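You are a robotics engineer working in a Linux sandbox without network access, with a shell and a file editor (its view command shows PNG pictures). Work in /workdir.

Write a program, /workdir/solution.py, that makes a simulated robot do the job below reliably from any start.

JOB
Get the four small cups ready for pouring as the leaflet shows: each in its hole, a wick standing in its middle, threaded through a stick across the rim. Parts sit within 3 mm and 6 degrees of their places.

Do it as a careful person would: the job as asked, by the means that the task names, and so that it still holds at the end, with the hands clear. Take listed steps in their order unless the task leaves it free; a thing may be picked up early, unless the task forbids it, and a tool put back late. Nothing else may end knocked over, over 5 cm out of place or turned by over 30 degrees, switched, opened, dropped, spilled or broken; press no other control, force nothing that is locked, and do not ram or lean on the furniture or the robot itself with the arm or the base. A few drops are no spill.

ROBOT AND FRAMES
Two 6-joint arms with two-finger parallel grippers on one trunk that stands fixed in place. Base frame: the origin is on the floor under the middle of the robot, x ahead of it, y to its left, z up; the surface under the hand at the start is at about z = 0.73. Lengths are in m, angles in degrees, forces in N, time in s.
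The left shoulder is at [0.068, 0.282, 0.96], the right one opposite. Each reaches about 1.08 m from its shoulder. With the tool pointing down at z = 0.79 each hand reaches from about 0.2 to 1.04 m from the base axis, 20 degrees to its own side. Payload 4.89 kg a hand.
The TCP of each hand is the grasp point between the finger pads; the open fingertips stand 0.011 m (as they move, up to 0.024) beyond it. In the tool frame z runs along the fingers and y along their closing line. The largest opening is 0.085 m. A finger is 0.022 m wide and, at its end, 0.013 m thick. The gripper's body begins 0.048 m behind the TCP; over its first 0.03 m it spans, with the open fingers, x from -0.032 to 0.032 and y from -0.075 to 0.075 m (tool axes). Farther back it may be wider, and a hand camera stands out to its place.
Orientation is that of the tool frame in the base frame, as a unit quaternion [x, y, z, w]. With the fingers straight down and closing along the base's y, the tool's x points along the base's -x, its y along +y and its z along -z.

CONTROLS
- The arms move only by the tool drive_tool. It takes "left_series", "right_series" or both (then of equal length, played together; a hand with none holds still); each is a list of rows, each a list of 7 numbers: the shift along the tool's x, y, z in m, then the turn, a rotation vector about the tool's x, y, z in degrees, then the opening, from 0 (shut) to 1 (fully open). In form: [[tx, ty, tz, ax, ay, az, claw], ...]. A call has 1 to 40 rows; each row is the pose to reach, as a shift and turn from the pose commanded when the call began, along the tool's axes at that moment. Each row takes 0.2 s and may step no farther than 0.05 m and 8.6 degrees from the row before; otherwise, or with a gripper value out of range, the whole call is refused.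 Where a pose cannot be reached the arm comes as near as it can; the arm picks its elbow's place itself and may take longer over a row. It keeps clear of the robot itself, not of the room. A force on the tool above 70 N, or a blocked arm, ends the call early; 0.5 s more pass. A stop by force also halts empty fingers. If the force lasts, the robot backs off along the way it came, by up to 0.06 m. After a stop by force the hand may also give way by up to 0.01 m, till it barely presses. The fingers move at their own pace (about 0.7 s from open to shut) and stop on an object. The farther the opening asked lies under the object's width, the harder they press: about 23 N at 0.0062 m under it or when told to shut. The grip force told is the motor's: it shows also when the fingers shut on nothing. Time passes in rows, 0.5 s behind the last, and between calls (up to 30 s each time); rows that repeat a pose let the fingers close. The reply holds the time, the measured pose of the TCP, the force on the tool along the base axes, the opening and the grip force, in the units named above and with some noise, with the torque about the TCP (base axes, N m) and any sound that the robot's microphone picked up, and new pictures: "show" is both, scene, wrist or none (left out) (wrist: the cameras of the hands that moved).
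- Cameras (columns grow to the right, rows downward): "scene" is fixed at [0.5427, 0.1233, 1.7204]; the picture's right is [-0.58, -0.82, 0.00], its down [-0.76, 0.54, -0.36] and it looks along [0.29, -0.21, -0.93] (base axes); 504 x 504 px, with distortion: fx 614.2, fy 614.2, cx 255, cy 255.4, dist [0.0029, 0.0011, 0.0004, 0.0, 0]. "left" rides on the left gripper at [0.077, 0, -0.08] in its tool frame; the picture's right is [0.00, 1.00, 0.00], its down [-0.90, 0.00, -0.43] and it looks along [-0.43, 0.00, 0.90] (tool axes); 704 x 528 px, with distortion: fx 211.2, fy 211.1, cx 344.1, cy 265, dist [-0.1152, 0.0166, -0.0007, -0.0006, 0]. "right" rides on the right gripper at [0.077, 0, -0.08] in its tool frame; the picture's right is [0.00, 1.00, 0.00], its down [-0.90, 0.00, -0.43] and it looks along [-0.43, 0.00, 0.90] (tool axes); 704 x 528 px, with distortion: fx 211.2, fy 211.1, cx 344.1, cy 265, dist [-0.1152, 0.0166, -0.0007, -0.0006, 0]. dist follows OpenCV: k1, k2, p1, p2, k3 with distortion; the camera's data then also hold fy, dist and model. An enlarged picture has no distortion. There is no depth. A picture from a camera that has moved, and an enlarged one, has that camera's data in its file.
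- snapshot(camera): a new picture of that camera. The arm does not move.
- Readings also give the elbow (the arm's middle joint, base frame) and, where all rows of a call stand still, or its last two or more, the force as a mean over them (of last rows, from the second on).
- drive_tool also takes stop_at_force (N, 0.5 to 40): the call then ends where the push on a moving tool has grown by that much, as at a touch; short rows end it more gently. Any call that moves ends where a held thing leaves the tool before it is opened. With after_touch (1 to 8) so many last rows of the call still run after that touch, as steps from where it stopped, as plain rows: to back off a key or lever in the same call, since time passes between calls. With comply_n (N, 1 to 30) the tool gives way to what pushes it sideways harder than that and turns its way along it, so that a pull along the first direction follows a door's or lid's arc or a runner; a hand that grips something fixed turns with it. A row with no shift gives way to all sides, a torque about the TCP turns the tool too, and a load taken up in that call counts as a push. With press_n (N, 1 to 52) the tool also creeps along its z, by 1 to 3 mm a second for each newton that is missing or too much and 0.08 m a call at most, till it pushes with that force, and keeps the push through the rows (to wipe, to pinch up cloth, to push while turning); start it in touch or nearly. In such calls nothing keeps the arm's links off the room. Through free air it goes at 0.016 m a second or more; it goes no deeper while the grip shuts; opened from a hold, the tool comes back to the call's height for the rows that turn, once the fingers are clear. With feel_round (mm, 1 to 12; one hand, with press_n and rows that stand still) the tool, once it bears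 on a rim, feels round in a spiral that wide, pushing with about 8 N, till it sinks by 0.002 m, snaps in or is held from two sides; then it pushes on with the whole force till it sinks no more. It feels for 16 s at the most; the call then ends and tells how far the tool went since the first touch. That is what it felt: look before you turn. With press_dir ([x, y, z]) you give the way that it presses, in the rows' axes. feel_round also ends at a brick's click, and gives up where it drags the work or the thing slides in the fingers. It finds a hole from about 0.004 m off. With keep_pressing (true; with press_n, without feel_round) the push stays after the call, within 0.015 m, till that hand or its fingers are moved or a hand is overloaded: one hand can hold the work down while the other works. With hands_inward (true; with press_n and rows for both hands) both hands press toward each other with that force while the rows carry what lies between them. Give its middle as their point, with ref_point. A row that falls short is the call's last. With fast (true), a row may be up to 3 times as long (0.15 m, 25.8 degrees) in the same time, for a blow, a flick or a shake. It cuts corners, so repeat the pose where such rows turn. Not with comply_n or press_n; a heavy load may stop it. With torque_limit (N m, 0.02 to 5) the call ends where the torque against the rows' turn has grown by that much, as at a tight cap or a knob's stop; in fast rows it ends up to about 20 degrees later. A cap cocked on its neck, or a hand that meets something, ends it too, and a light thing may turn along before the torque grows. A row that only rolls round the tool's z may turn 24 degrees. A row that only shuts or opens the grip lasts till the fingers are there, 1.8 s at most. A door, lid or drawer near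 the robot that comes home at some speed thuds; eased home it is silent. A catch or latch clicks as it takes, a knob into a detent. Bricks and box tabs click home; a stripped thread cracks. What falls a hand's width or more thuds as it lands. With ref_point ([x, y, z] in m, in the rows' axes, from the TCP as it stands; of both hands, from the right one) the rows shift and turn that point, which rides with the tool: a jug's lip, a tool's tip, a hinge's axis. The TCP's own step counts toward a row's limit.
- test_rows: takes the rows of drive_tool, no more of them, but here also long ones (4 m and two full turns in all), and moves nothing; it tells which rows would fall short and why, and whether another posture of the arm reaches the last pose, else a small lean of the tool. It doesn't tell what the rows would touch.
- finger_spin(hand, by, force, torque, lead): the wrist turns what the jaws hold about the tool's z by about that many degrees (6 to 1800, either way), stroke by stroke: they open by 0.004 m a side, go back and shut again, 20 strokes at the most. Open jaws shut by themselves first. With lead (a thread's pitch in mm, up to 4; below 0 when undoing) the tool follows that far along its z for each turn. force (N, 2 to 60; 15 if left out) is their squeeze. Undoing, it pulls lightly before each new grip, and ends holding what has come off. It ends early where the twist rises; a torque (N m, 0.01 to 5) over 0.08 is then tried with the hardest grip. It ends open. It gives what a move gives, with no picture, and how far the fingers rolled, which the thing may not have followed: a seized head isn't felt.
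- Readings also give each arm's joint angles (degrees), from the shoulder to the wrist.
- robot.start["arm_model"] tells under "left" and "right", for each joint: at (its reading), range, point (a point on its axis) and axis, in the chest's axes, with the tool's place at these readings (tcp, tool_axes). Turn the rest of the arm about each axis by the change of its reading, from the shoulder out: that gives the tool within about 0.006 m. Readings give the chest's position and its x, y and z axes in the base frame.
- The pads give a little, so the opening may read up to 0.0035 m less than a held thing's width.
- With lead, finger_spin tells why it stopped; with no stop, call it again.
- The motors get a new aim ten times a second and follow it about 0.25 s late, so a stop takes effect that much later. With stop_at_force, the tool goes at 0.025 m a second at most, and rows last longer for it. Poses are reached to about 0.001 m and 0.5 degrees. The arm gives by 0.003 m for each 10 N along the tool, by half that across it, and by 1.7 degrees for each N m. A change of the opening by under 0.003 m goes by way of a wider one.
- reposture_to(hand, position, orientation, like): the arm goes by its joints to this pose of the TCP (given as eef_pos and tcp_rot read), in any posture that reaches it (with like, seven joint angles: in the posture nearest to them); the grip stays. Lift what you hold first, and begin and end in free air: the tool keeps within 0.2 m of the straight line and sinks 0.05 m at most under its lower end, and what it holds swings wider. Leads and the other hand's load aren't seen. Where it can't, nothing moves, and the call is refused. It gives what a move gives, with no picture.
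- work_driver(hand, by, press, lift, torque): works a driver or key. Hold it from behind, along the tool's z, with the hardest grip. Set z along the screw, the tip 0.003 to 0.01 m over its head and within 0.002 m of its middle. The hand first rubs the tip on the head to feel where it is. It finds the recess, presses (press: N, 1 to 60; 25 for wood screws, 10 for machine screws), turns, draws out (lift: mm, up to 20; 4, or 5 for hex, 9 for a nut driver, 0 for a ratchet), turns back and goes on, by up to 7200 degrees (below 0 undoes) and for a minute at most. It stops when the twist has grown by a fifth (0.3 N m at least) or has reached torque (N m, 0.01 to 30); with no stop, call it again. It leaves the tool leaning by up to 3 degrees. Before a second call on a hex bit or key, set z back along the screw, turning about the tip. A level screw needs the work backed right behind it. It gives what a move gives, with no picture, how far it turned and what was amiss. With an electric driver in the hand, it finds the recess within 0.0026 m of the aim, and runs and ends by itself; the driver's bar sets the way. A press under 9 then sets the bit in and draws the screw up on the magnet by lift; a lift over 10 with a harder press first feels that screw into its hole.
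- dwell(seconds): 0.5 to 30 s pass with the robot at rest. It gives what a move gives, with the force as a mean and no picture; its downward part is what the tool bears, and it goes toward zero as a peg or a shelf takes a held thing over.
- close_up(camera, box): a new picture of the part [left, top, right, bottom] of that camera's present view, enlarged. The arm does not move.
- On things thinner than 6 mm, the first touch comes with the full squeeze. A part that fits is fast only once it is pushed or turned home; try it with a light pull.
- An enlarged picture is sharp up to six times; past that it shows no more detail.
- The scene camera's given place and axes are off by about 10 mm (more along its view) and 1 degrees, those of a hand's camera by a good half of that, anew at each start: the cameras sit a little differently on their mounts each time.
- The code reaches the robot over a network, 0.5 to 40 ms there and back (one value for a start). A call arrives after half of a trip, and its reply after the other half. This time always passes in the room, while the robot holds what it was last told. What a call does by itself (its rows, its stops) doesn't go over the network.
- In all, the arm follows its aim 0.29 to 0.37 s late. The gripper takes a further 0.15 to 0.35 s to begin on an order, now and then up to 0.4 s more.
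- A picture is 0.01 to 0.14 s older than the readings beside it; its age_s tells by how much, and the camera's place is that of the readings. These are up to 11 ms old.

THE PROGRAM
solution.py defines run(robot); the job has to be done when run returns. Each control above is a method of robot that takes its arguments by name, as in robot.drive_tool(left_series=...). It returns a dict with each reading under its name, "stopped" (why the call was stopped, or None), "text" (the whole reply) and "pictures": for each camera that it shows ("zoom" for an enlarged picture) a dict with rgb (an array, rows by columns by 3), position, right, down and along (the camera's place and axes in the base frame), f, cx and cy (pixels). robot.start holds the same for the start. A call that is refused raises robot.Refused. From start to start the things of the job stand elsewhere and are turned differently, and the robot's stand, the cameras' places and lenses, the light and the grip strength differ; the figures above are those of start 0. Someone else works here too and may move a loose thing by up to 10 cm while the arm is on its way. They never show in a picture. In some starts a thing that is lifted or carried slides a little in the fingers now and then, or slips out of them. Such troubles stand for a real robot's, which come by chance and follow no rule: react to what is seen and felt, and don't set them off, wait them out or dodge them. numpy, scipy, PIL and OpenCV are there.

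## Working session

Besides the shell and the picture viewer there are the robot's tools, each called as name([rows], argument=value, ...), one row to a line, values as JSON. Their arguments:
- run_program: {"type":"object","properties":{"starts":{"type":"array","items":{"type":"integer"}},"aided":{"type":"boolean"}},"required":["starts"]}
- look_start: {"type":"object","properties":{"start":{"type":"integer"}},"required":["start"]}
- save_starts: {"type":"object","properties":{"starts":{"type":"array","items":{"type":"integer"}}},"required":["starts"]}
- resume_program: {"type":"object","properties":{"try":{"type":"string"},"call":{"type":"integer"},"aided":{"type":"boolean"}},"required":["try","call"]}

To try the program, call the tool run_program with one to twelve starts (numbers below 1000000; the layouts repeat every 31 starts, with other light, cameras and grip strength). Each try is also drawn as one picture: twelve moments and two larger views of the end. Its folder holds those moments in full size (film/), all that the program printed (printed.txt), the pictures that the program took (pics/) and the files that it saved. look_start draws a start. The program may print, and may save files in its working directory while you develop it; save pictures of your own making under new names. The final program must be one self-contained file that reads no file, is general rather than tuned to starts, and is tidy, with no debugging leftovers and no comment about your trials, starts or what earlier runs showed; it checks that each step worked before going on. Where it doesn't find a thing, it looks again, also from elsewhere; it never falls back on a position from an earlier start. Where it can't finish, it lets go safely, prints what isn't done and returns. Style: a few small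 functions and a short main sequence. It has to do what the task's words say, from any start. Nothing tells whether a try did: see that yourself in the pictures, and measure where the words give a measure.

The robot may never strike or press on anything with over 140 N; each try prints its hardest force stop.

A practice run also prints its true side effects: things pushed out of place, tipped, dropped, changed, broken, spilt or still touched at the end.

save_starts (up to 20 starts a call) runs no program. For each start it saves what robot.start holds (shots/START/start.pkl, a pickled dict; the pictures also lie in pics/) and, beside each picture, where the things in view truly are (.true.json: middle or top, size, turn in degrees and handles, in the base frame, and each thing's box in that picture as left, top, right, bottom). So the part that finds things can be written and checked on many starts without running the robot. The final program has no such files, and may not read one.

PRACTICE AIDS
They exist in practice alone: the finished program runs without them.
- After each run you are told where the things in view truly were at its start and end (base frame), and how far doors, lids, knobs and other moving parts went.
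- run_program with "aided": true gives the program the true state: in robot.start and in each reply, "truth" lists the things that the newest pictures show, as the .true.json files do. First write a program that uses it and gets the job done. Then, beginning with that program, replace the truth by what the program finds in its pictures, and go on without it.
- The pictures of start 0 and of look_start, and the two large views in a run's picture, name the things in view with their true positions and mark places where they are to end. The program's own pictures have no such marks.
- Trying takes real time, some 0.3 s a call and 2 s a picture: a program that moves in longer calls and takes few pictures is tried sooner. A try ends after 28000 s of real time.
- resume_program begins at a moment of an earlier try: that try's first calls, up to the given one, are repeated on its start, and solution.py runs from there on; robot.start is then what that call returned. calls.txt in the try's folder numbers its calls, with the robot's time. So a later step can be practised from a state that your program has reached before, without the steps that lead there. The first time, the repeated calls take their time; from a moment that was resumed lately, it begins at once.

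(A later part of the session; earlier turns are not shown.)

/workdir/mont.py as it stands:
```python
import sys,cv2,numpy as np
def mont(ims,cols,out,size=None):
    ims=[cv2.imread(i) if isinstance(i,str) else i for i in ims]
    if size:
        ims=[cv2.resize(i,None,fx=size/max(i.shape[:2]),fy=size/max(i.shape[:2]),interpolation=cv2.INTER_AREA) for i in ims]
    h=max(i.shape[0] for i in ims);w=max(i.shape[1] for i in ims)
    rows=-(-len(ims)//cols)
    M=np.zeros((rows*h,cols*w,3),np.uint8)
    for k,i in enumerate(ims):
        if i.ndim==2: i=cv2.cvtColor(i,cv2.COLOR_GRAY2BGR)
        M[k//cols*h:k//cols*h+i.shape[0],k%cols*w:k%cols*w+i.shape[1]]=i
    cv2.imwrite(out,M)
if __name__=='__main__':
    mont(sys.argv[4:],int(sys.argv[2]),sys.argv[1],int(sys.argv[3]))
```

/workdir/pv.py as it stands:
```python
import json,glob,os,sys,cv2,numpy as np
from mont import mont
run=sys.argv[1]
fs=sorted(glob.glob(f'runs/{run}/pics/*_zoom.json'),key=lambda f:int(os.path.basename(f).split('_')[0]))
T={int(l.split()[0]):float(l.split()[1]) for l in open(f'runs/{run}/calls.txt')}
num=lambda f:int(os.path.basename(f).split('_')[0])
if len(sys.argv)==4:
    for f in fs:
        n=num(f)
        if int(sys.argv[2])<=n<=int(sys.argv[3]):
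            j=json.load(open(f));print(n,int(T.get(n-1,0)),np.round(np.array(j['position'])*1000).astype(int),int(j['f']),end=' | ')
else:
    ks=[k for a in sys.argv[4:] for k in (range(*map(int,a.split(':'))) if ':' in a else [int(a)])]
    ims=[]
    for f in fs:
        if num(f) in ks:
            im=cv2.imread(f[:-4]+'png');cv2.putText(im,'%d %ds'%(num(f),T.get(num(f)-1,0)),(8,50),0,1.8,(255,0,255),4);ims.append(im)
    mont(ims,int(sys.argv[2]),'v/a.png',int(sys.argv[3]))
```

run_program(starts=[1042,1043,1044,1045,1046,1047,1048,1049,1050,1051,1052,1053])

```text
start 1042: the program ran to its end; ended at 884 s after 464 calls; force stops 0; side effects: none; picture: runs/034_start1042/film.png
truly, at the start (base frame, m): small paper cup middle [0.845, -0.096, 0.77], turned 0.0 degrees; long wick middle [0.72, 0.195, 0.784], turned 0.0 degrees; drilled craft stick middle [0.669, -0.422, 0.732], turned 155.0 degrees; small paper cup middle [0.845, 0.07, 0.77], turned 40.0 degrees; long wick middle [0.763, 0.147, 0.784], turned 0.0 degrees; drilled craft stick middle [0.898, -0.303, 0.739], turned -176.0 degrees; small paper cup middle [0.908, -0.223, 0.766], turned 66.0 degrees; long wick middle [0.806, 0.195, 0.784], turned 0.0 degrees; drilled craft stick middle [0.747, -0.309, 0.74], turned -178.0 degrees; small paper cup middle [0.845, -0.013, 0.77], turned 120.0 degrees; long wick middle [0.849, 0.147, 0.784], turned 0.0 degrees; drilled craft stick middle [0.885, -0.374, 0.74], turned 25.0 degrees; polka dot cup holder middle [0.737, -0.055, 0.753], turned -90.0 degrees; cup board middle [0.785, -0.07, 0.74], turned -90.0 degrees
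truly, at the end (base frame, m): small paper cup middle [0.737, 0.07, 0.778], turned 6.0 degrees; long wick middle [0.738, 0.07, 0.797], turned -12.0 degrees; drilled craft stick middle [0.737, -0.014, 0.811], turned 180.0 degrees; small paper cup middle [0.736, -0.014, 0.778], turned 40.0 degrees; long wick middle [0.738, -0.096, 0.797], turned -11.0 degrees; drilled craft stick middle [0.737, 0.069, 0.811], turned 180.0 degrees; small paper cup middle [0.738, -0.096, 0.778], turned 82.0 degrees; long wick middle [0.737, -0.18, 0.797], turned -26.0 degrees; drilled craft stick middle [0.738, -0.181, 0.811], turned 180.0 degrees; small paper cup middle [0.736, -0.18, 0.778], turned 106.0 degrees; long wick middle [0.736, -0.014, 0.797], turned -12.0 degrees; drilled craft stick middle [0.737, -0.096, 0.811], turned 0.0 degrees
Looking again: the right hand was stopped: stopped in row 10 (right hand): the held thing left the tool; the commanded pose is now the measured one.

start 1043: the program ran to its end; ended at 1088 s after 583 calls; force stops 0; side effects: none; picture: runs/034_start1043/film.png
truly, at the start (base frame, m): small paper cup middle [0.895, -0.146, 0.77], turned 0.0 degrees; long wick middle [0.77, 0.145, 0.784], turned 0.0 degrees; drilled craft stick middle [0.777, -0.47, 0.732], turned 54.0 degrees; small paper cup middle [0.895, 0.02, 0.77], turned 40.0 degrees; long wick middle [0.813, 0.097, 0.784], turned 0.0 degrees; drilled craft stick middle [0.918, -0.422, 0.74], turned 61.0 degrees; small paper cup middle [0.935, -0.245, 0.77], turned 155.0 degrees; long wick middle [0.856, 0.145, 0.784], turned 0.0 degrees; drilled craft stick middle [0.828, -0.356, 0.74], turned -177.0 degrees; small paper cup middle [0.895, -0.063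, 0.77], turned 120.0 degrees; long wick middle [0.899, 0.097, 0.784], turned 0.0 degrees; drilled craft stick middle [0.97, -0.369, 0.737], turned 154.0 degrees; polka dot cup holder middle [0.787, -0.105, 0.753], turned -90.0 degrees
truly, at the end (base frame, m): small paper cup middle [0.787, 0.018, 0.778], turned 6.0 degrees; long wick middle [0.787, 0.018, 0.797], turned -12.0 degrees; drilled craft stick middle [0.786, 0.019, 0.811], turned 0.0 degrees; small paper cup middle [0.786, -0.064, 0.778], turned 41.0 degrees; long wick middle [0.786, -0.064, 0.797], turned -3.0 degrees; drilled craft stick middle [0.786, -0.063, 0.811], turned 0.0 degrees; small paper cup middle [0.787, -0.148, 0.778], turned 170.0 degrees; long wick middle [0.786, -0.147, 0.797], turned -27.0 degrees; drilled craft stick middle [0.786, -0.228, 0.811], turned -179.0 degrees; small paper cup middle [0.787, -0.231, 0.778], turned 120.0 degrees; long wick middle [0.787, -0.229, 0.797], turned -26.0 degrees; drilled craft stick middle [0.787, -0.147, 0.811], turned 180.0 degrees
Looking again: the stick does not go into its place.
Looking again: the right hand was stopped: stopped in row 10 (right hand): the held thing left the tool; the commanded pose is now the measured one.

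start 1044: the program ran to its end; ended at 827 s after 452 calls; force stops 0; side effects: none; picture: runs/034_start1044/film.png
truly, at the start (base frame, m): small paper cup middle [0.885, -0.067, 0.77], turned -21.0 degrees; long wick middle [0.72, 0.245, 0.784], turned 0.0 degrees; drilled craft stick middle [0.713, -0.26, 0.752], turned -90.0 degrees; small paper cup middle [0.845, 0.12, 0.77], turned 40.0 degrees; long wick middle [0.763, 0.197, 0.784], turned 0.0 degrees; drilled craft stick middle [0.74, -0.343, 0.737], turned -141.0 degrees; small paper cup middle [0.855, -0.164, 0.77], turned 148.0 degrees; long wick middle [0.806, 0.245, 0.784], turned 0.0 degrees; drilled craft stick middle [0.814, -0.348, 0.737], turned 112.0 degrees; small paper cup middle [0.845, 0.037, 0.77], turned 120.0 degrees; long wick middle [0.849, 0.197, 0.784], turned 0.0 degrees; drilled craft stick middle [0.947, -0.314, 0.732], turned 22.0 degrees; polka dot cup holder middle [0.737, -0.005, 0.753], turned -90.0 degrees
truly, at the end (base frame, m): small paper cup middle [0.738, 0.12, 0.778], turned -5.0 degrees; long wick middle [0.737, -0.129, 0.797], turned -27.0 degrees; drilled craft stick middle [0.737, -0.129, 0.811], turned 180.0 degrees; small paper cup middle [0.736, 0.037, 0.778], turned 40.0 degrees; long wick middle [0.737, 0.118, 0.797], turned -11.0 degrees; drilled craft stick middle [0.737, 0.038, 0.811], turned -180.0 degrees; small paper cup middle [0.737, -0.047, 0.778], turned 164.0 degrees; long wick middle [0.737, -0.047, 0.797], turned -12.0 degrees; drilled craft stick middle [0.737, 0.12, 0.811], turned -180.0 degrees; small paper cup middle [0.737, -0.129, 0.778], turned 107.0 degrees; long wick middle [0.736, 0.037, 0.797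], turned -12.0 degrees; drilled craft stick middle [0.738, -0.047, 0.811], turned 0.0 degrees; door middle [0.05, -0.672, 0.999], turned to 0.0 degrees (shut 0.0, open 100.0)
truly, parts that move: door turns from 0 (shut) to 100 (open) degrees: 0 at the start, 0 to 0 on the way, 0 at the end
Looking again: the blue cup is not where it was.

start 1045: the program ran to its end; ended at 741 s after 408 calls; force stops 0; side effects: none; picture: runs/034_start1045/film.png
truly, at the start (base frame, m): small paper cup middle [0.845, -0.046, 0.77], turned 0.0 degrees; long wick middle [0.72, 0.245, 0.784], turned 0.0 degrees; drilled craft stick middle [0.672, -0.24, 0.739], turned 162.0 degrees; small paper cup middle [0.845, 0.12, 0.77], turned 40.0 degrees; long wick middle [0.763, 0.197, 0.784], turned 0.0 degrees; drilled craft stick middle [0.913, -0.34, 0.737], turned -22.0 degrees; small paper cup middle [0.845, -0.129, 0.77], turned 80.0 degrees; long wick middle [0.806, 0.245, 0.784], turned 0.0 degrees; drilled craft stick middle [0.789, -0.351, 0.737], turned 78.0 degrees; small paper cup middle [0.845, 0.037, 0.77], turned 120.0 degrees; long wick middle [0.849, 0.197, 0.784], turned 0.0 degrees; drilled craft stick middle [0.927, -0.177, 0.732], turned -95.0 degrees; polka dot cup holder middle [0.737, -0.005, 0.753], turned -90.0 degrees; cup board middle [0.785, -0.02, 0.74], turned -90.0 degrees
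truly, at the end (base frame, m): small paper cup middle [0.737, 0.119, 0.778], turned 17.0 degrees; long wick middle [0.736, 0.037, 0.797], turned -12.0 degrees; drilled craft stick middle [0.737, -0.129, 0.811], turned -179.0 degrees; small paper cup middle [0.736, 0.036, 0.778], turned 42.0 degrees; long wick middle [0.738, -0.13, 0.797], turned -27.0 degrees; drilled craft stick middle [0.737, -0.046, 0.811], turned 0.0 degrees; small paper cup middle [0.737, -0.047, 0.778], turned 95.0 degrees; long wick middle [0.737, -0.047, 0.797], turned -12.0 degrees; drilled craft stick middle [0.737, 0.119, 0.811], turned 1.0 degrees; small paper cup middle [0.737, -0.13, 0.778], turned 106.0 degrees; long wick middle [0.737, 0.119, 0.797], turned -10.0 degrees; drilled craft stick middle [0.737, 0.037, 0.811], turned 180.0 degrees; door middle [0.05, -0.672, 0.999], turned to 0.0 degrees (shut 0.0, open 100.0)
truly, parts that move: door turns from 0 (shut) to 100 (open) degrees: 0 at the start, 0 to 0 on the way, 0 at the end

start 1046: the program ran to its end; ended at 734 s after 391 calls; force stops 0; side effects: none; picture: runs/034_start1046/film.png
truly, at the start (base frame, m): small paper cup middle [0.845, -0.096, 0.77], turned 0.0 degrees; long wick middle [0.72, 0.195, 0.784], turned 0.0 degrees; drilled craft stick middle [0.692, -0.317, 0.74], turned -147.0 degrees; small paper cup middle [0.831, 0.091, 0.77], turned 80.0 degrees; long wick middle [0.763, 0.147, 0.784], turned 0.0 degrees; drilled craft stick middle [0.936, -0.399, 0.732], turned -157.0 degrees; small paper cup middle [0.858, -0.204, 0.77], turned -26.0 degrees; long wick middle [0.806, 0.195, 0.784], turned 0.0 degrees; drilled craft stick middle [0.786, -0.416, 0.732], turned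 19.0 degrees; small paper cup middle [0.845, -0.013, 0.77], turned 120.0 degrees; long wick middle [0.849, 0.147, 0.784], turned 0.0 degrees; drilled craft stick middle [0.927, -0.318, 0.737], turned -161.0 degrees; polka dot cup holder middle [0.737, -0.055, 0.753], turned -90.0 degrees; cup board middle [0.785, -0.07, 0.74], turned -90.0 degrees
truly, at the end (base frame, m): small paper cup middle [0.737, 0.07, 0.778], turned 1.0 degrees; long wick middle [0.737, -0.013, 0.797], turned -12.0 degrees; drilled craft stick middle [0.738, -0.18, 0.811], turned -180.0 degrees; small paper cup middle [0.737, -0.013, 0.778], turned 97.0 degrees; long wick middle [0.736, -0.097, 0.797], turned -27.0 degrees; drilled craft stick middle [0.737, 0.07, 0.811], turned -180.0 degrees; small paper cup middle [0.736, -0.097, 0.778], turned -11.0 degrees; long wick middle [0.737, -0.179, 0.797], turned -27.0 degrees; drilled craft stick middle [0.737, -0.098, 0.811], turned 0.0 degrees; small paper cup middle [0.737, -0.18, 0.778], turned 121.0 degrees; long wick middle [0.736, 0.07, 0.797], turned -11.0 degrees; drilled craft stick middle [0.737, -0.013, 0.811], turned 180.0 degrees

start 1047: the program ran to its end; ended at 1395 s after 713 calls; force stops 0; side effects: none; picture: runs/034_start1047/film.png
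truly, at the start (base frame, m): small paper cup middle [0.845, -0.097, 0.77], turned 0.0 degrees; long wick middle [0.72, 0.195, 0.784], turned 0.0 degrees; drilled craft stick middle [0.692, -0.374, 0.74], turned 25.0 degrees; small paper cup middle [0.845, 0.069, 0.77], turned 40.0 degrees; long wick middle [0.763, 0.147, 0.784], turned 0.0 degrees; drilled craft stick middle [0.906, -0.277, 0.738], turned 38.0 degrees; small paper cup middle [0.88, -0.187, 0.77], turned 34.0 degrees; long wick middle [0.806, 0.195, 0.784], turned 0.0 degrees; drilled craft stick middle [0.809, -0.31, 0.752], turned -90.0 degrees; small paper cup middle [0.845, -0.014, 0.77], turned 120.0 degrees; long wick middle [0.849, 0.147, 0.784], turned 0.0 degrees; drilled craft stick middle [0.946, -0.377, 0.732], turned 141.0 degrees; polka dot cup holder middle [0.737, -0.055, 0.753], turned -90.0 degrees; cup board middle [0.785, -0.07, 0.74], turned -90.0 degrees
truly, at the end (base frame, m): small paper cup middle [0.737, 0.069, 0.778], turned 15.0 degrees; long wick middle [0.737, -0.18, 0.797], turned -27.0 degrees; drilled craft stick middle [0.737, -0.18, 0.811], turned 0.0 degrees; small paper cup middle [0.736, -0.013, 0.778], turned 41.0 degrees; long wick middle [0.736, -0.096, 0.797], turned -11.0 degrees; drilled craft stick middle [0.737, -0.014, 0.811], turned 0.0 degrees; small paper cup middle [0.736, -0.096, 0.778], turned 51.0 degrees; long wick middle [0.736, -0.013, 0.797], turned -4.0 degrees; drilled craft stick middle [0.738, -0.096, 0.811], turned 180.0 degrees; small paper cup middle [0.738, -0.181, 0.778], turned 109.0 degrees; long wick middle [0.737, 0.069, 0.797], turned -12.0 degrees; drilled craft stick middle [0.737, 0.069, 0.811], turned -180.0 degrees
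Looking again: the orange cup is not where it was.
Looking again: the left hand was stopped: stopped in row 9 (left hand): the held thing left the tool; the commanded pose is now the measured one.
Looking again: no wick is found that can be taken.
Looking again: no wick is found that can be taken.
Looking again: no wick is found that can be taken.

start 1048: the program ran to its end; ended at 807 s after 470 calls; force stops 0; side effects: none; picture: runs/034_start1048/film.png
truly, at the start (base frame, m): small paper cup middle [0.845, -0.146, 0.77], turned 0.0 degrees; long wick middle [0.72, 0.145, 0.784], turned 0.0 degrees; drilled craft stick middle [0.652, -0.419, 0.737], turned 179.0 degrees; small paper cup middle [0.845, 0.02, 0.77], turned 40.0 degrees; long wick middle [0.763, 0.097, 0.784], turned 0.0 degrees; drilled craft stick middle [0.922, -0.191, 0.732], turned -81.0 degrees; small paper cup middle [0.845, -0.229, 0.77], turned 80.0 degrees; long wick middle [0.806, 0.145, 0.784], turned 0.0 degrees; drilled craft stick middle [0.896, -0.472, 0.732], turned 125.0 degrees; small paper cup middle [0.845, -0.063, 0.77], turned 120.0 degrees; long wick middle [0.849, 0.097, 0.784], turned 0.0 degrees; drilled craft stick middle [0.894, -0.352, 0.74], turned 174.0 degrees; polka dot cup holder middle [0.737, -0.105, 0.753], turned -90.0 degrees; cup board middle [0.785, -0.12, 0.74], turned -90.0 degrees
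truly, at the end (base frame, m): small paper cup middle [0.737, 0.019, 0.778], turned 2.0 degrees; long wick middle [0.737, 0.018, 0.797], turned -3.0 degrees; drilled craft stick middle [0.738, 0.018, 0.811], turned -179.0 degrees; small paper cup middle [0.738, -0.064, 0.778], turned 43.0 degrees; long wick middle [0.736, -0.147, 0.797], turned -27.0 degrees; drilled craft stick middle [0.737, -0.229, 0.811], turned -180.0 degrees; small paper cup middle [0.737, -0.147, 0.778], turned 96.0 degrees; long wick middle [0.738, -0.065, 0.797], turned -11.0 degrees; drilled craft stick middle [0.736, -0.146, 0.811], turned -180.0 degrees; small paper cup middle [0.736, -0.229, 0.778], turned 122.0 degrees; long wick middle [0.736, -0.23, 0.797], turned -27.0 degrees; drilled craft stick middle [0.736, -0.065, 0.811], turned -180.0 degrees

start 1049: the program ran to its end; ended at 939 s after 506 calls; force stops 0; side effects: none; picture: runs/034_start1049/film.png
truly, at the start (base frame, m): small paper cup middle [0.845, 0.004, 0.77], turned 0.0 degrees; long wick middle [0.72, 0.295, 0.784], turned 0.0 degrees; drilled craft stick middle [0.708, -0.285, 0.732], turned -1.0 degrees; small paper cup middle [0.845, 0.17, 0.77], turned 40.0 degrees; long wick middle [0.763, 0.247, 0.784], turned 0.0 degrees; drilled craft stick middle [0.674, -0.229, 0.739], turned -60.0 degrees; small paper cup middle [0.845, -0.079, 0.77], turned 80.0 degrees; long wick middle [0.806, 0.295, 0.784], turned 0.0 degrees; drilled craft stick middle [0.846, -0.153, 0.74], turned 14.0 degrees; small paper cup middle [0.929, 0.034, 0.761], turned -95.0 degrees; long wick middle [0.849, 0.247, 0.784], turned 0.0 degrees; drilled craft stick middle [0.995, -0.244, 0.732],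 turned 135.0 degrees; polka dot cup holder middle [0.737, 0.045, 0.753], turned -90.0 degrees; cup board middle [0.785, 0.03, 0.74], turned -90.0 degrees
truly, at the end (base frame, m): small paper cup middle [0.736, 0.168, 0.778], turned 14.0 degrees; long wick middle [0.738, -0.079, 0.797], turned -12.0 degrees; drilled craft stick middle [0.737, 0.005, 0.811], turned 0.0 degrees; small paper cup middle [0.736, 0.086, 0.778], turned 69.0 degrees; long wick middle [0.737, 0.086, 0.797], turned -12.0 degrees; drilled craft stick middle [0.736, 0.17, 0.811], turned 0.0 degrees; small paper cup middle [0.737, 0.005, 0.778], turned 80.0 degrees; long wick middle [0.737, 0.005, 0.797], turned -12.0 degrees; drilled craft stick middle [0.738, 0.085, 0.811], turned 0.0 degrees; small paper cup middle [0.736, -0.079, 0.778], turned -95.0 degrees; long wick middle [0.737, 0.169, 0.797], turned 3.0 degrees; drilled craft stick middle [0.738, -0.08, 0.811], turned 180.0 degrees; door middle [0.05, -0.622, 0.999], turned to 0.0 degrees (shut 0.0, open 100.0)
truly, parts that move: door turns from 0 (shut) to 100 (open) degrees: 0 at the start, 0 to 0 on the way, 0 at the end
Looking again: the green cup is not where it was.

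start 1050: the program ran to its end; ended at 832 s after 453 calls; force stops 0; side effects: none; picture: runs/034_start1050/film.png
truly, at the start (base frame, m): small paper cup middle [0.913, -0.074, 0.766], turned 149.0 degrees; long wick middle [0.72, 0.245, 0.784], turned 0.0 degrees; drilled craft stick middle [0.686, -0.306, 0.74], turned 152.0 degrees; small paper cup middle [0.845, 0.12, 0.77], turned 40.0 degrees; long wick middle [0.763, 0.197, 0.784], turned 0.0 degrees; drilled craft stick middle [0.654, -0.211, 0.737], turned -37.0 degrees; small paper cup middle [0.925, -0.177, 0.761], turned 168.0 degrees; long wick middle [0.806, 0.245, 0.784], turned 0.0 degrees; drilled craft stick middle [0.734, -0.351, 0.737], turned 59.0 degrees; small paper cup middle [0.845, 0.037, 0.77], turned 120.0 degrees; long wick middle [0.849, 0.197, 0.784], turned 0.0 degrees; drilled craft stick middle [0.874, -0.342, 0.738], turned -38.0 degrees; polka dot cup holder middle [0.737, -0.005, 0.753], turned -90.0 degrees; cup board middle [0.785, -0.02, 0.74], turned -90.0 degrees
truly, at the end (base frame, m): small paper cup middle [0.737, 0.12, 0.778], turned 180.0 degrees; long wick middle [0.737, -0.129, 0.797], turned -23.0 degrees; drilled craft stick middle [0.737, -0.13, 0.811], turned 180.0 degrees; small paper cup middle [0.737, 0.037, 0.778], turned 43.0 degrees; long wick middle [0.737, -0.047, 0.797], turned -12.0 degrees; drilled craft stick middle [0.737, 0.036, 0.811], turned 0.0 degrees; small paper cup middle [0.738, -0.047, 0.778], turned -176.0 degrees; long wick middle [0.737, 0.037, 0.797], turned -12.0 degrees; drilled craft stick middle [0.737, -0.047, 0.811], turned 0.0 degrees; small paper cup middle [0.737, -0.13, 0.778], turned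 105.0 degrees; long wick middle [0.737, 0.119, 0.797], turned 19.0 degrees; drilled craft stick middle [0.738, 0.12, 0.811], turned 0.0 degrees; door middle [0.05, -0.672, 0.999], turned to 0.0 degrees (shut 0.0, open 100.0)
truly, parts that move: door turns from 0 (shut) to 100 (open) degrees: 0 at the start, 0 to 0 on the way, 0 at the end
Looking again: the wick is not in the fingers as it was.
Looking again: the left hand was stopped: stopped in row 1 (left hand): the held thing left the tool; the commanded pose is now the measured one.

start 1051: the program ran to its end; ended at 939 s after 495 calls; force stops 0; side effects: none; picture: runs/034_start1051/film.png
truly, at the start (base frame, m): small paper cup middle [0.845, -0.096, 0.77], turned 0.0 degrees; long wick middle [0.72, 0.195, 0.784], turned 0.0 degrees; drilled craft stick middle [0.697, -0.358, 0.74], turned 168.0 degrees; small paper cup middle [0.845, 0.07, 0.77], turned 40.0 degrees; long wick middle [0.763, 0.147, 0.784], turned 0.0 degrees; drilled craft stick middle [0.772, -0.403, 0.737], turned 112.0 degrees; small paper cup middle [0.916, -0.185, 0.765], turned 163.0 degrees; long wick middle [0.806, 0.195, 0.784], turned 0.0 degrees; drilled craft stick middle [0.859, -0.402, 0.737], turned 70.0 degrees; small paper cup middle [0.845, -0.013, 0.77], turned 120.0 degrees; long wick middle [0.849, 0.147, 0.784], turned 0.0 degrees; drilled craft stick middle [0.905, -0.305, 0.738], turned -56.0 degrees; polka dot cup holder middle [0.737, -0.055, 0.753], turned -90.0 degrees; cup board middle [0.785, -0.07, 0.74], turned -90.0 degrees
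truly, at the end (base frame, m): small paper cup middle [0.736, 0.069, 0.778], turned 4.0 degrees; long wick middle [0.737, -0.179, 0.797], turned -28.0 degrees; drilled craft stick middle [0.738, -0.014, 0.811], turned -180.0 degrees; small paper cup middle [0.736, -0.013, 0.778], turned 41.0 degrees; long wick middle [0.738, -0.096, 0.797], turned -12.0 degrees; drilled craft stick middle [0.737, -0.095, 0.811], turned -180.0 degrees; small paper cup middle [0.737, -0.096, 0.778], turned 5.0 degrees; long wick middle [0.736, -0.014, 0.797], turned -12.0 degrees; drilled craft stick middle [0.736, 0.07, 0.811], turned 0.0 degrees; small paper cup middle [0.736, -0.179, 0.778], turned 106.0 degrees; long wick middle [0.736, 0.069, 0.797], turned -12.0 degrees; drilled craft stick middle [0.737, -0.179, 0.811], turned 1.0 degrees
Looking again: the blue cup is not in the fingers as it was.

start 1052: the program ran to its end; ended at 697 s after 387 calls; force stops 0; side effects: none; picture: runs/034_start1052/film.png
truly, at the start (base frame, m): small paper cup middle [0.845, -0.146, 0.77], turned 0.0 degrees; long wick middle [0.72, 0.145, 0.784], turned 0.0 degrees; drilled craft stick middle [0.684, -0.374, 0.74], turned -152.0 degrees; small paper cup middle [0.845, 0.02, 0.77], turned 40.0 degrees; long wick middle [0.763, 0.097, 0.784], turned 0.0 degrees; drilled craft stick middle [0.921, -0.414, 0.736], turned 128.0 degrees; small paper cup middle [0.908, -0.238, 0.766], turned -116.0 degrees; long wick middle [0.806, 0.145, 0.784], turned 0.0 degrees; drilled craft stick middle [0.864, -0.361, 0.74], turned 177.0 degrees; small paper cup middle [0.845, -0.063, 0.77], turned 120.0 degrees; long wick middle [0.849, 0.097, 0.784], turned 0.0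 degrees; drilled craft stick middle [0.873, -0.459, 0.736], turned 52.0 degrees; polka dot cup holder middle [0.737, -0.105, 0.753], turned -90.0 degrees; cup board middle [0.785, -0.12, 0.74], turned -90.0 degrees
truly, at the end (base frame, m): small paper cup middle [0.737, 0.019, 0.778], turned 5.0 degrees; long wick middle [0.736, 0.02, 0.797], turned -4.0 degrees; drilled craft stick middle [0.736, -0.064, 0.811], turned 180.0 degrees; small paper cup middle [0.737, -0.065, 0.778], turned 43.0 degrees; long wick middle [0.736, -0.229, 0.797], turned -11.0 degrees; drilled craft stick middle [0.736, 0.02, 0.811], turned 180.0 degrees; small paper cup middle [0.737, -0.146, 0.778], turned -97.0 degrees; long wick middle [0.735, -0.064, 0.797], turned -12.0 degrees; drilled craft stick middle [0.736, -0.147, 0.811], turned -180.0 degrees; small paper cup middle [0.736, -0.229, 0.778], turned 121.0 degrees; long wick middle [0.737, -0.146, 0.797], turned -26.0 degrees; drilled craft stick middle [0.737, -0.229, 0.811], turned 0.0 degrees

start 1053: the program ran to its end; ended at 814 s after 412 calls; force stops 0; side effects: none; picture: runs/034_start1053/film.png
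truly, at the start (base frame, m): small paper cup middle [0.895, 0.004, 0.77], turned 0.0 degrees; long wick middle [0.77, 0.295, 0.784], turned 0.0 degrees; drilled craft stick middle [0.707, -0.25, 0.736], turned -111.0 degrees; small paper cup middle [0.895, 0.17, 0.77], turned 40.0 degrees; long wick middle [0.813, 0.247, 0.784], turned 0.0 degrees; drilled craft stick middle [0.792, -0.157, 0.74], turned 164.0 degrees; small paper cup middle [0.895, -0.079, 0.77], turned 80.0 degrees; long wick middle [0.856, 0.295, 0.784], turned 0.0 degrees; drilled craft stick middle [0.823, -0.29, 0.738], turned 122.0 degrees; small paper cup middle [0.895, 0.087, 0.77], turned 120.0 degrees; long wick middle [0.899, 0.247, 0.784], turned 0.0 degrees; drilled craft stick middle [0.969, -0.235, 0.737], turned -139.0 degrees; polka dot cup holder middle [0.787, 0.045, 0.753], turned -90.0 degrees; cup board middle [0.835, 0.03, 0.74], turned -90.0 degrees
truly, at the end (base frame, m): small paper cup middle [0.786, 0.17, 0.778], turned 12.0 degrees; long wick middle [0.787, -0.08, 0.797], turned -12.0 degrees; drilled craft stick middle [0.788, 0.171, 0.811], turned 0.0 degrees; small paper cup middle [0.787, 0.086, 0.778], turned 41.0 degrees; long wick middle [0.787, 0.086, 0.797], turned -12.0 degrees; drilled craft stick middle [0.786, -0.079, 0.811], turned -180.0 degrees; small paper cup middle [0.787, 0.003, 0.778], turned 95.0 degrees; long wick middle [0.787, 0.004, 0.797], turned -12.0 degrees; drilled craft stick middle [0.786, 0.085, 0.811], turned -180.0 degrees; small paper cup middle [0.787, -0.079, 0.778], turned 104.0 degrees; long wick middle [0.787, 0.169, 0.797], turned 3.0 degrees; drilled craft stick middle [0.787, 0.005, 0.811], turned -180.0 degrees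; door middle [0.1, -0.622, 0.999], turned to 0.0 degrees (shut 0.0, open 100.0)
truly, parts that move: door turns from 0 (shut) to 100 (open) degrees: 0 at the start, 0 to 0 on the way, 0 at the end
```

```bash
cd /workdir; python3 pv.py 034_start1047 270 640 | cut -c1-6000
```

```text
273 522 [ 661 -168  975] 496 | 275 527 [ 714 -109  977] 503 | 279 532 [687 166 935] 1237 | 285 540 [ 688  166 1027] 970 | 288 547 [669 -56 988] 628 | 295 556 [ 681 -105  984] 484 | 297 558 [729 -43 983] 475 | 300 563 [732 216 936] 1239 | 306 569 [ 731  216 1029] 980 | 309 571 [672  24 999] 700 | 315 578 [724  41 983] 485 | 317 581 [682 -26 983] 494 | 320 585 [672  24 949] 1224 | 332 602 [684  53 982] 510 | 334 604 [720 123 983] 495 | 336 643 [726  41 980] 473 | 338 645 [681 -26 983] 494 | 340 675 [730 -42 982] 469 | 342 678 [ 682 -105  982] 475 | 344 680 [ 715 -107  978] 502 | 346 689 [ 660 -167  978] 508 | 348 691 [ 773   45 1036] 374 | 350 695 [ 773  194 1034] 371 | 352 699 [ 774  344 1034] 369 | 354 702 [746 344 974] 261 | 356 707 [746 194 974] 262 | 359 713 [747  45 974] 259 | 362 719 [ 772 -156 1033] 372 | 364 721 [ 773 -305 1032] 370 | 366 728 [ 771 -454 1035] 376 | 368 731 [ 745 -456  975] 266 | 370 733 [ 747 -304  973] 260 | 372 745 [ 748 -156  973] 256 | 376 751 [801 206 953] 942 | 378 756 [776 129 951] 939 | 382 764 [ 692 -309  943] 679 | 384 767 [ 702 -391  943] 675 | 388 778 [762 170 921] 1089 | 394 789 [ 761  168 1012] 863 | 397 793 [657 114 974] 556 | 404 799 [683  52 982] 507 | 406 801 [722 122 983] 494 | 409 806 [ 747 -357  941] 893 | 411 808 [ 733 -279  942] 901 | 414 810 [ 808 -376  881] 696 | 421 821 [ 809 -375  962] 605 | 424 827 [ 784 -174  890] 575 | 436 870 [726  12 983] 485 | 439 872 [680  80 980] 485 | 441 875 [682   1 982] 503 | 443 877 [724 -68 982] 482 | 445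 879 [682 -77 983] 530 | 447 888 [ 718 -149  983] 505 | 449 890 [ 686 -154  984] 559 | 451 892 [ 712 -229  982] 529 | 453 894 [ 683  -43 1032] 372 | 455 896 [ 683 -194 1033] 370 | 457 898 [ 683 -343 1035] 374 | 459 925 [ 656 -344  974] 262 | 461 927 [ 657 -197  973] 260 | 463 937 [657 -45 972] 259 | 466 940 [ 683  -67 1034] 367 | 468 942 [ 682   87 1032] 368 | 470 944 [ 684  235 1034] 370 | 472 946 [657 235 976] 263 | 475 954 [658  84 976] 263 | 477 956 [655 -63 976] 263 | 479 958 [ 733   -5 1034] 371 | 481 960 [ 731  146 1034] 373 | 483 963 [ 734  293 1036] 370 | 485 965 [706 294 975] 261 | 487 967 [706 146 975] 261 | 490 969 [708  -4 975] 259 | 493 975 [ 733 -105 1033] 372 | 495 979 [ 732 -256 1034] 374 | 497 981 [ 731 -406 1035] 377 | 499 983 [ 706 -405  974] 260 | 501 985 [ 707 -256  973] 260 | 503 987 [ 707 -103  973] 260 | 506 1021 [703 -82 950] 892 | 508 1025 [660 -12 952] 910 | 512 1029 [727  16 982] 478 | 514 1031 [682  79 984] 494 | 516 1034 [682   1 982] 501 | 518 1036 [724 -70 983] 484 | 520 1038 [686 -79 982] 519 | 522 1040 [ 719 -151  983] 501 | 524 1043 [ 687 -154  983] 552 | 526 1045 [ 711 -231  983] 530 | 528 1048 [ 624 -124 1032] 369 | 530 1050 [ 622 -274 1033] 374 | 532 1052 [ 622 -424 1034] 375 | 534 1054 [ 597 -424  974] 260 | 536 1059 [ 596 -274  974] 262 | 538 1063 [ 597 -123  973] 260 | 542 1067 [ 624   13 1033] 367 | 544 1069 [ 622  164 1034] 371 | 546 1071 [ 623  314 1034] 371 | 548 1073 [597 315 975] 262 | 550 1105 [595 165 975] 265 | 552 1107 [594  16 975] 265 | 556 1116 [686  52 983] 505 | 559 1121 [723 124 982] 487 | 561 1125 [726  41 982] 479 | 563 1128 [683 -27 982] 488 | 565 1131 [732 -40 985] 478 | 567 1134 [ 682 -105  985] 487 | 569 1139 [ 717 -107  976] 494 | 571 1141 [ 661 -167  976] 503 | 573 1146 [ 775   43 1033] 369 | 575 1150 [ 776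  195 1034] 369 | 577 1152 [ 772  342 1033] 367 | 579 1161 [746 344 975] 263 | 581 1164 [746 195 974] 262 | 583 1168 [747  43 972] 258 | 586 1175 [ 771 -156 1033] 374 | 588 1177 [ 771 -306 1035] 376 | 590 1178 [ 772 -457 1034] 372 | 592 1180 [ 746 -456  975] 266 | 594 1183 [ 749 -306  976] 262 | 596 1186 [ 747 -155  973] 260 | 601 1199 [662  34 934] 1056 | 606 1208 [ 662   34 1013] 842 | 609 1217 [658  33 973] 553 | 619 1233 [682 -28 982] 490 | 621 1234 [725  40 983] 483 | 624 1238 [ 864 -339  951] 958 | 626 1241 [ 867 -420  951] 955 | 630 1251 [ 886 -329  860] 696 | 635 1258 [ 886 -328  960] 610 | 637 1262 [699  29 972] 1186 | 639 1264 [697 109 973] 1191 | 
```

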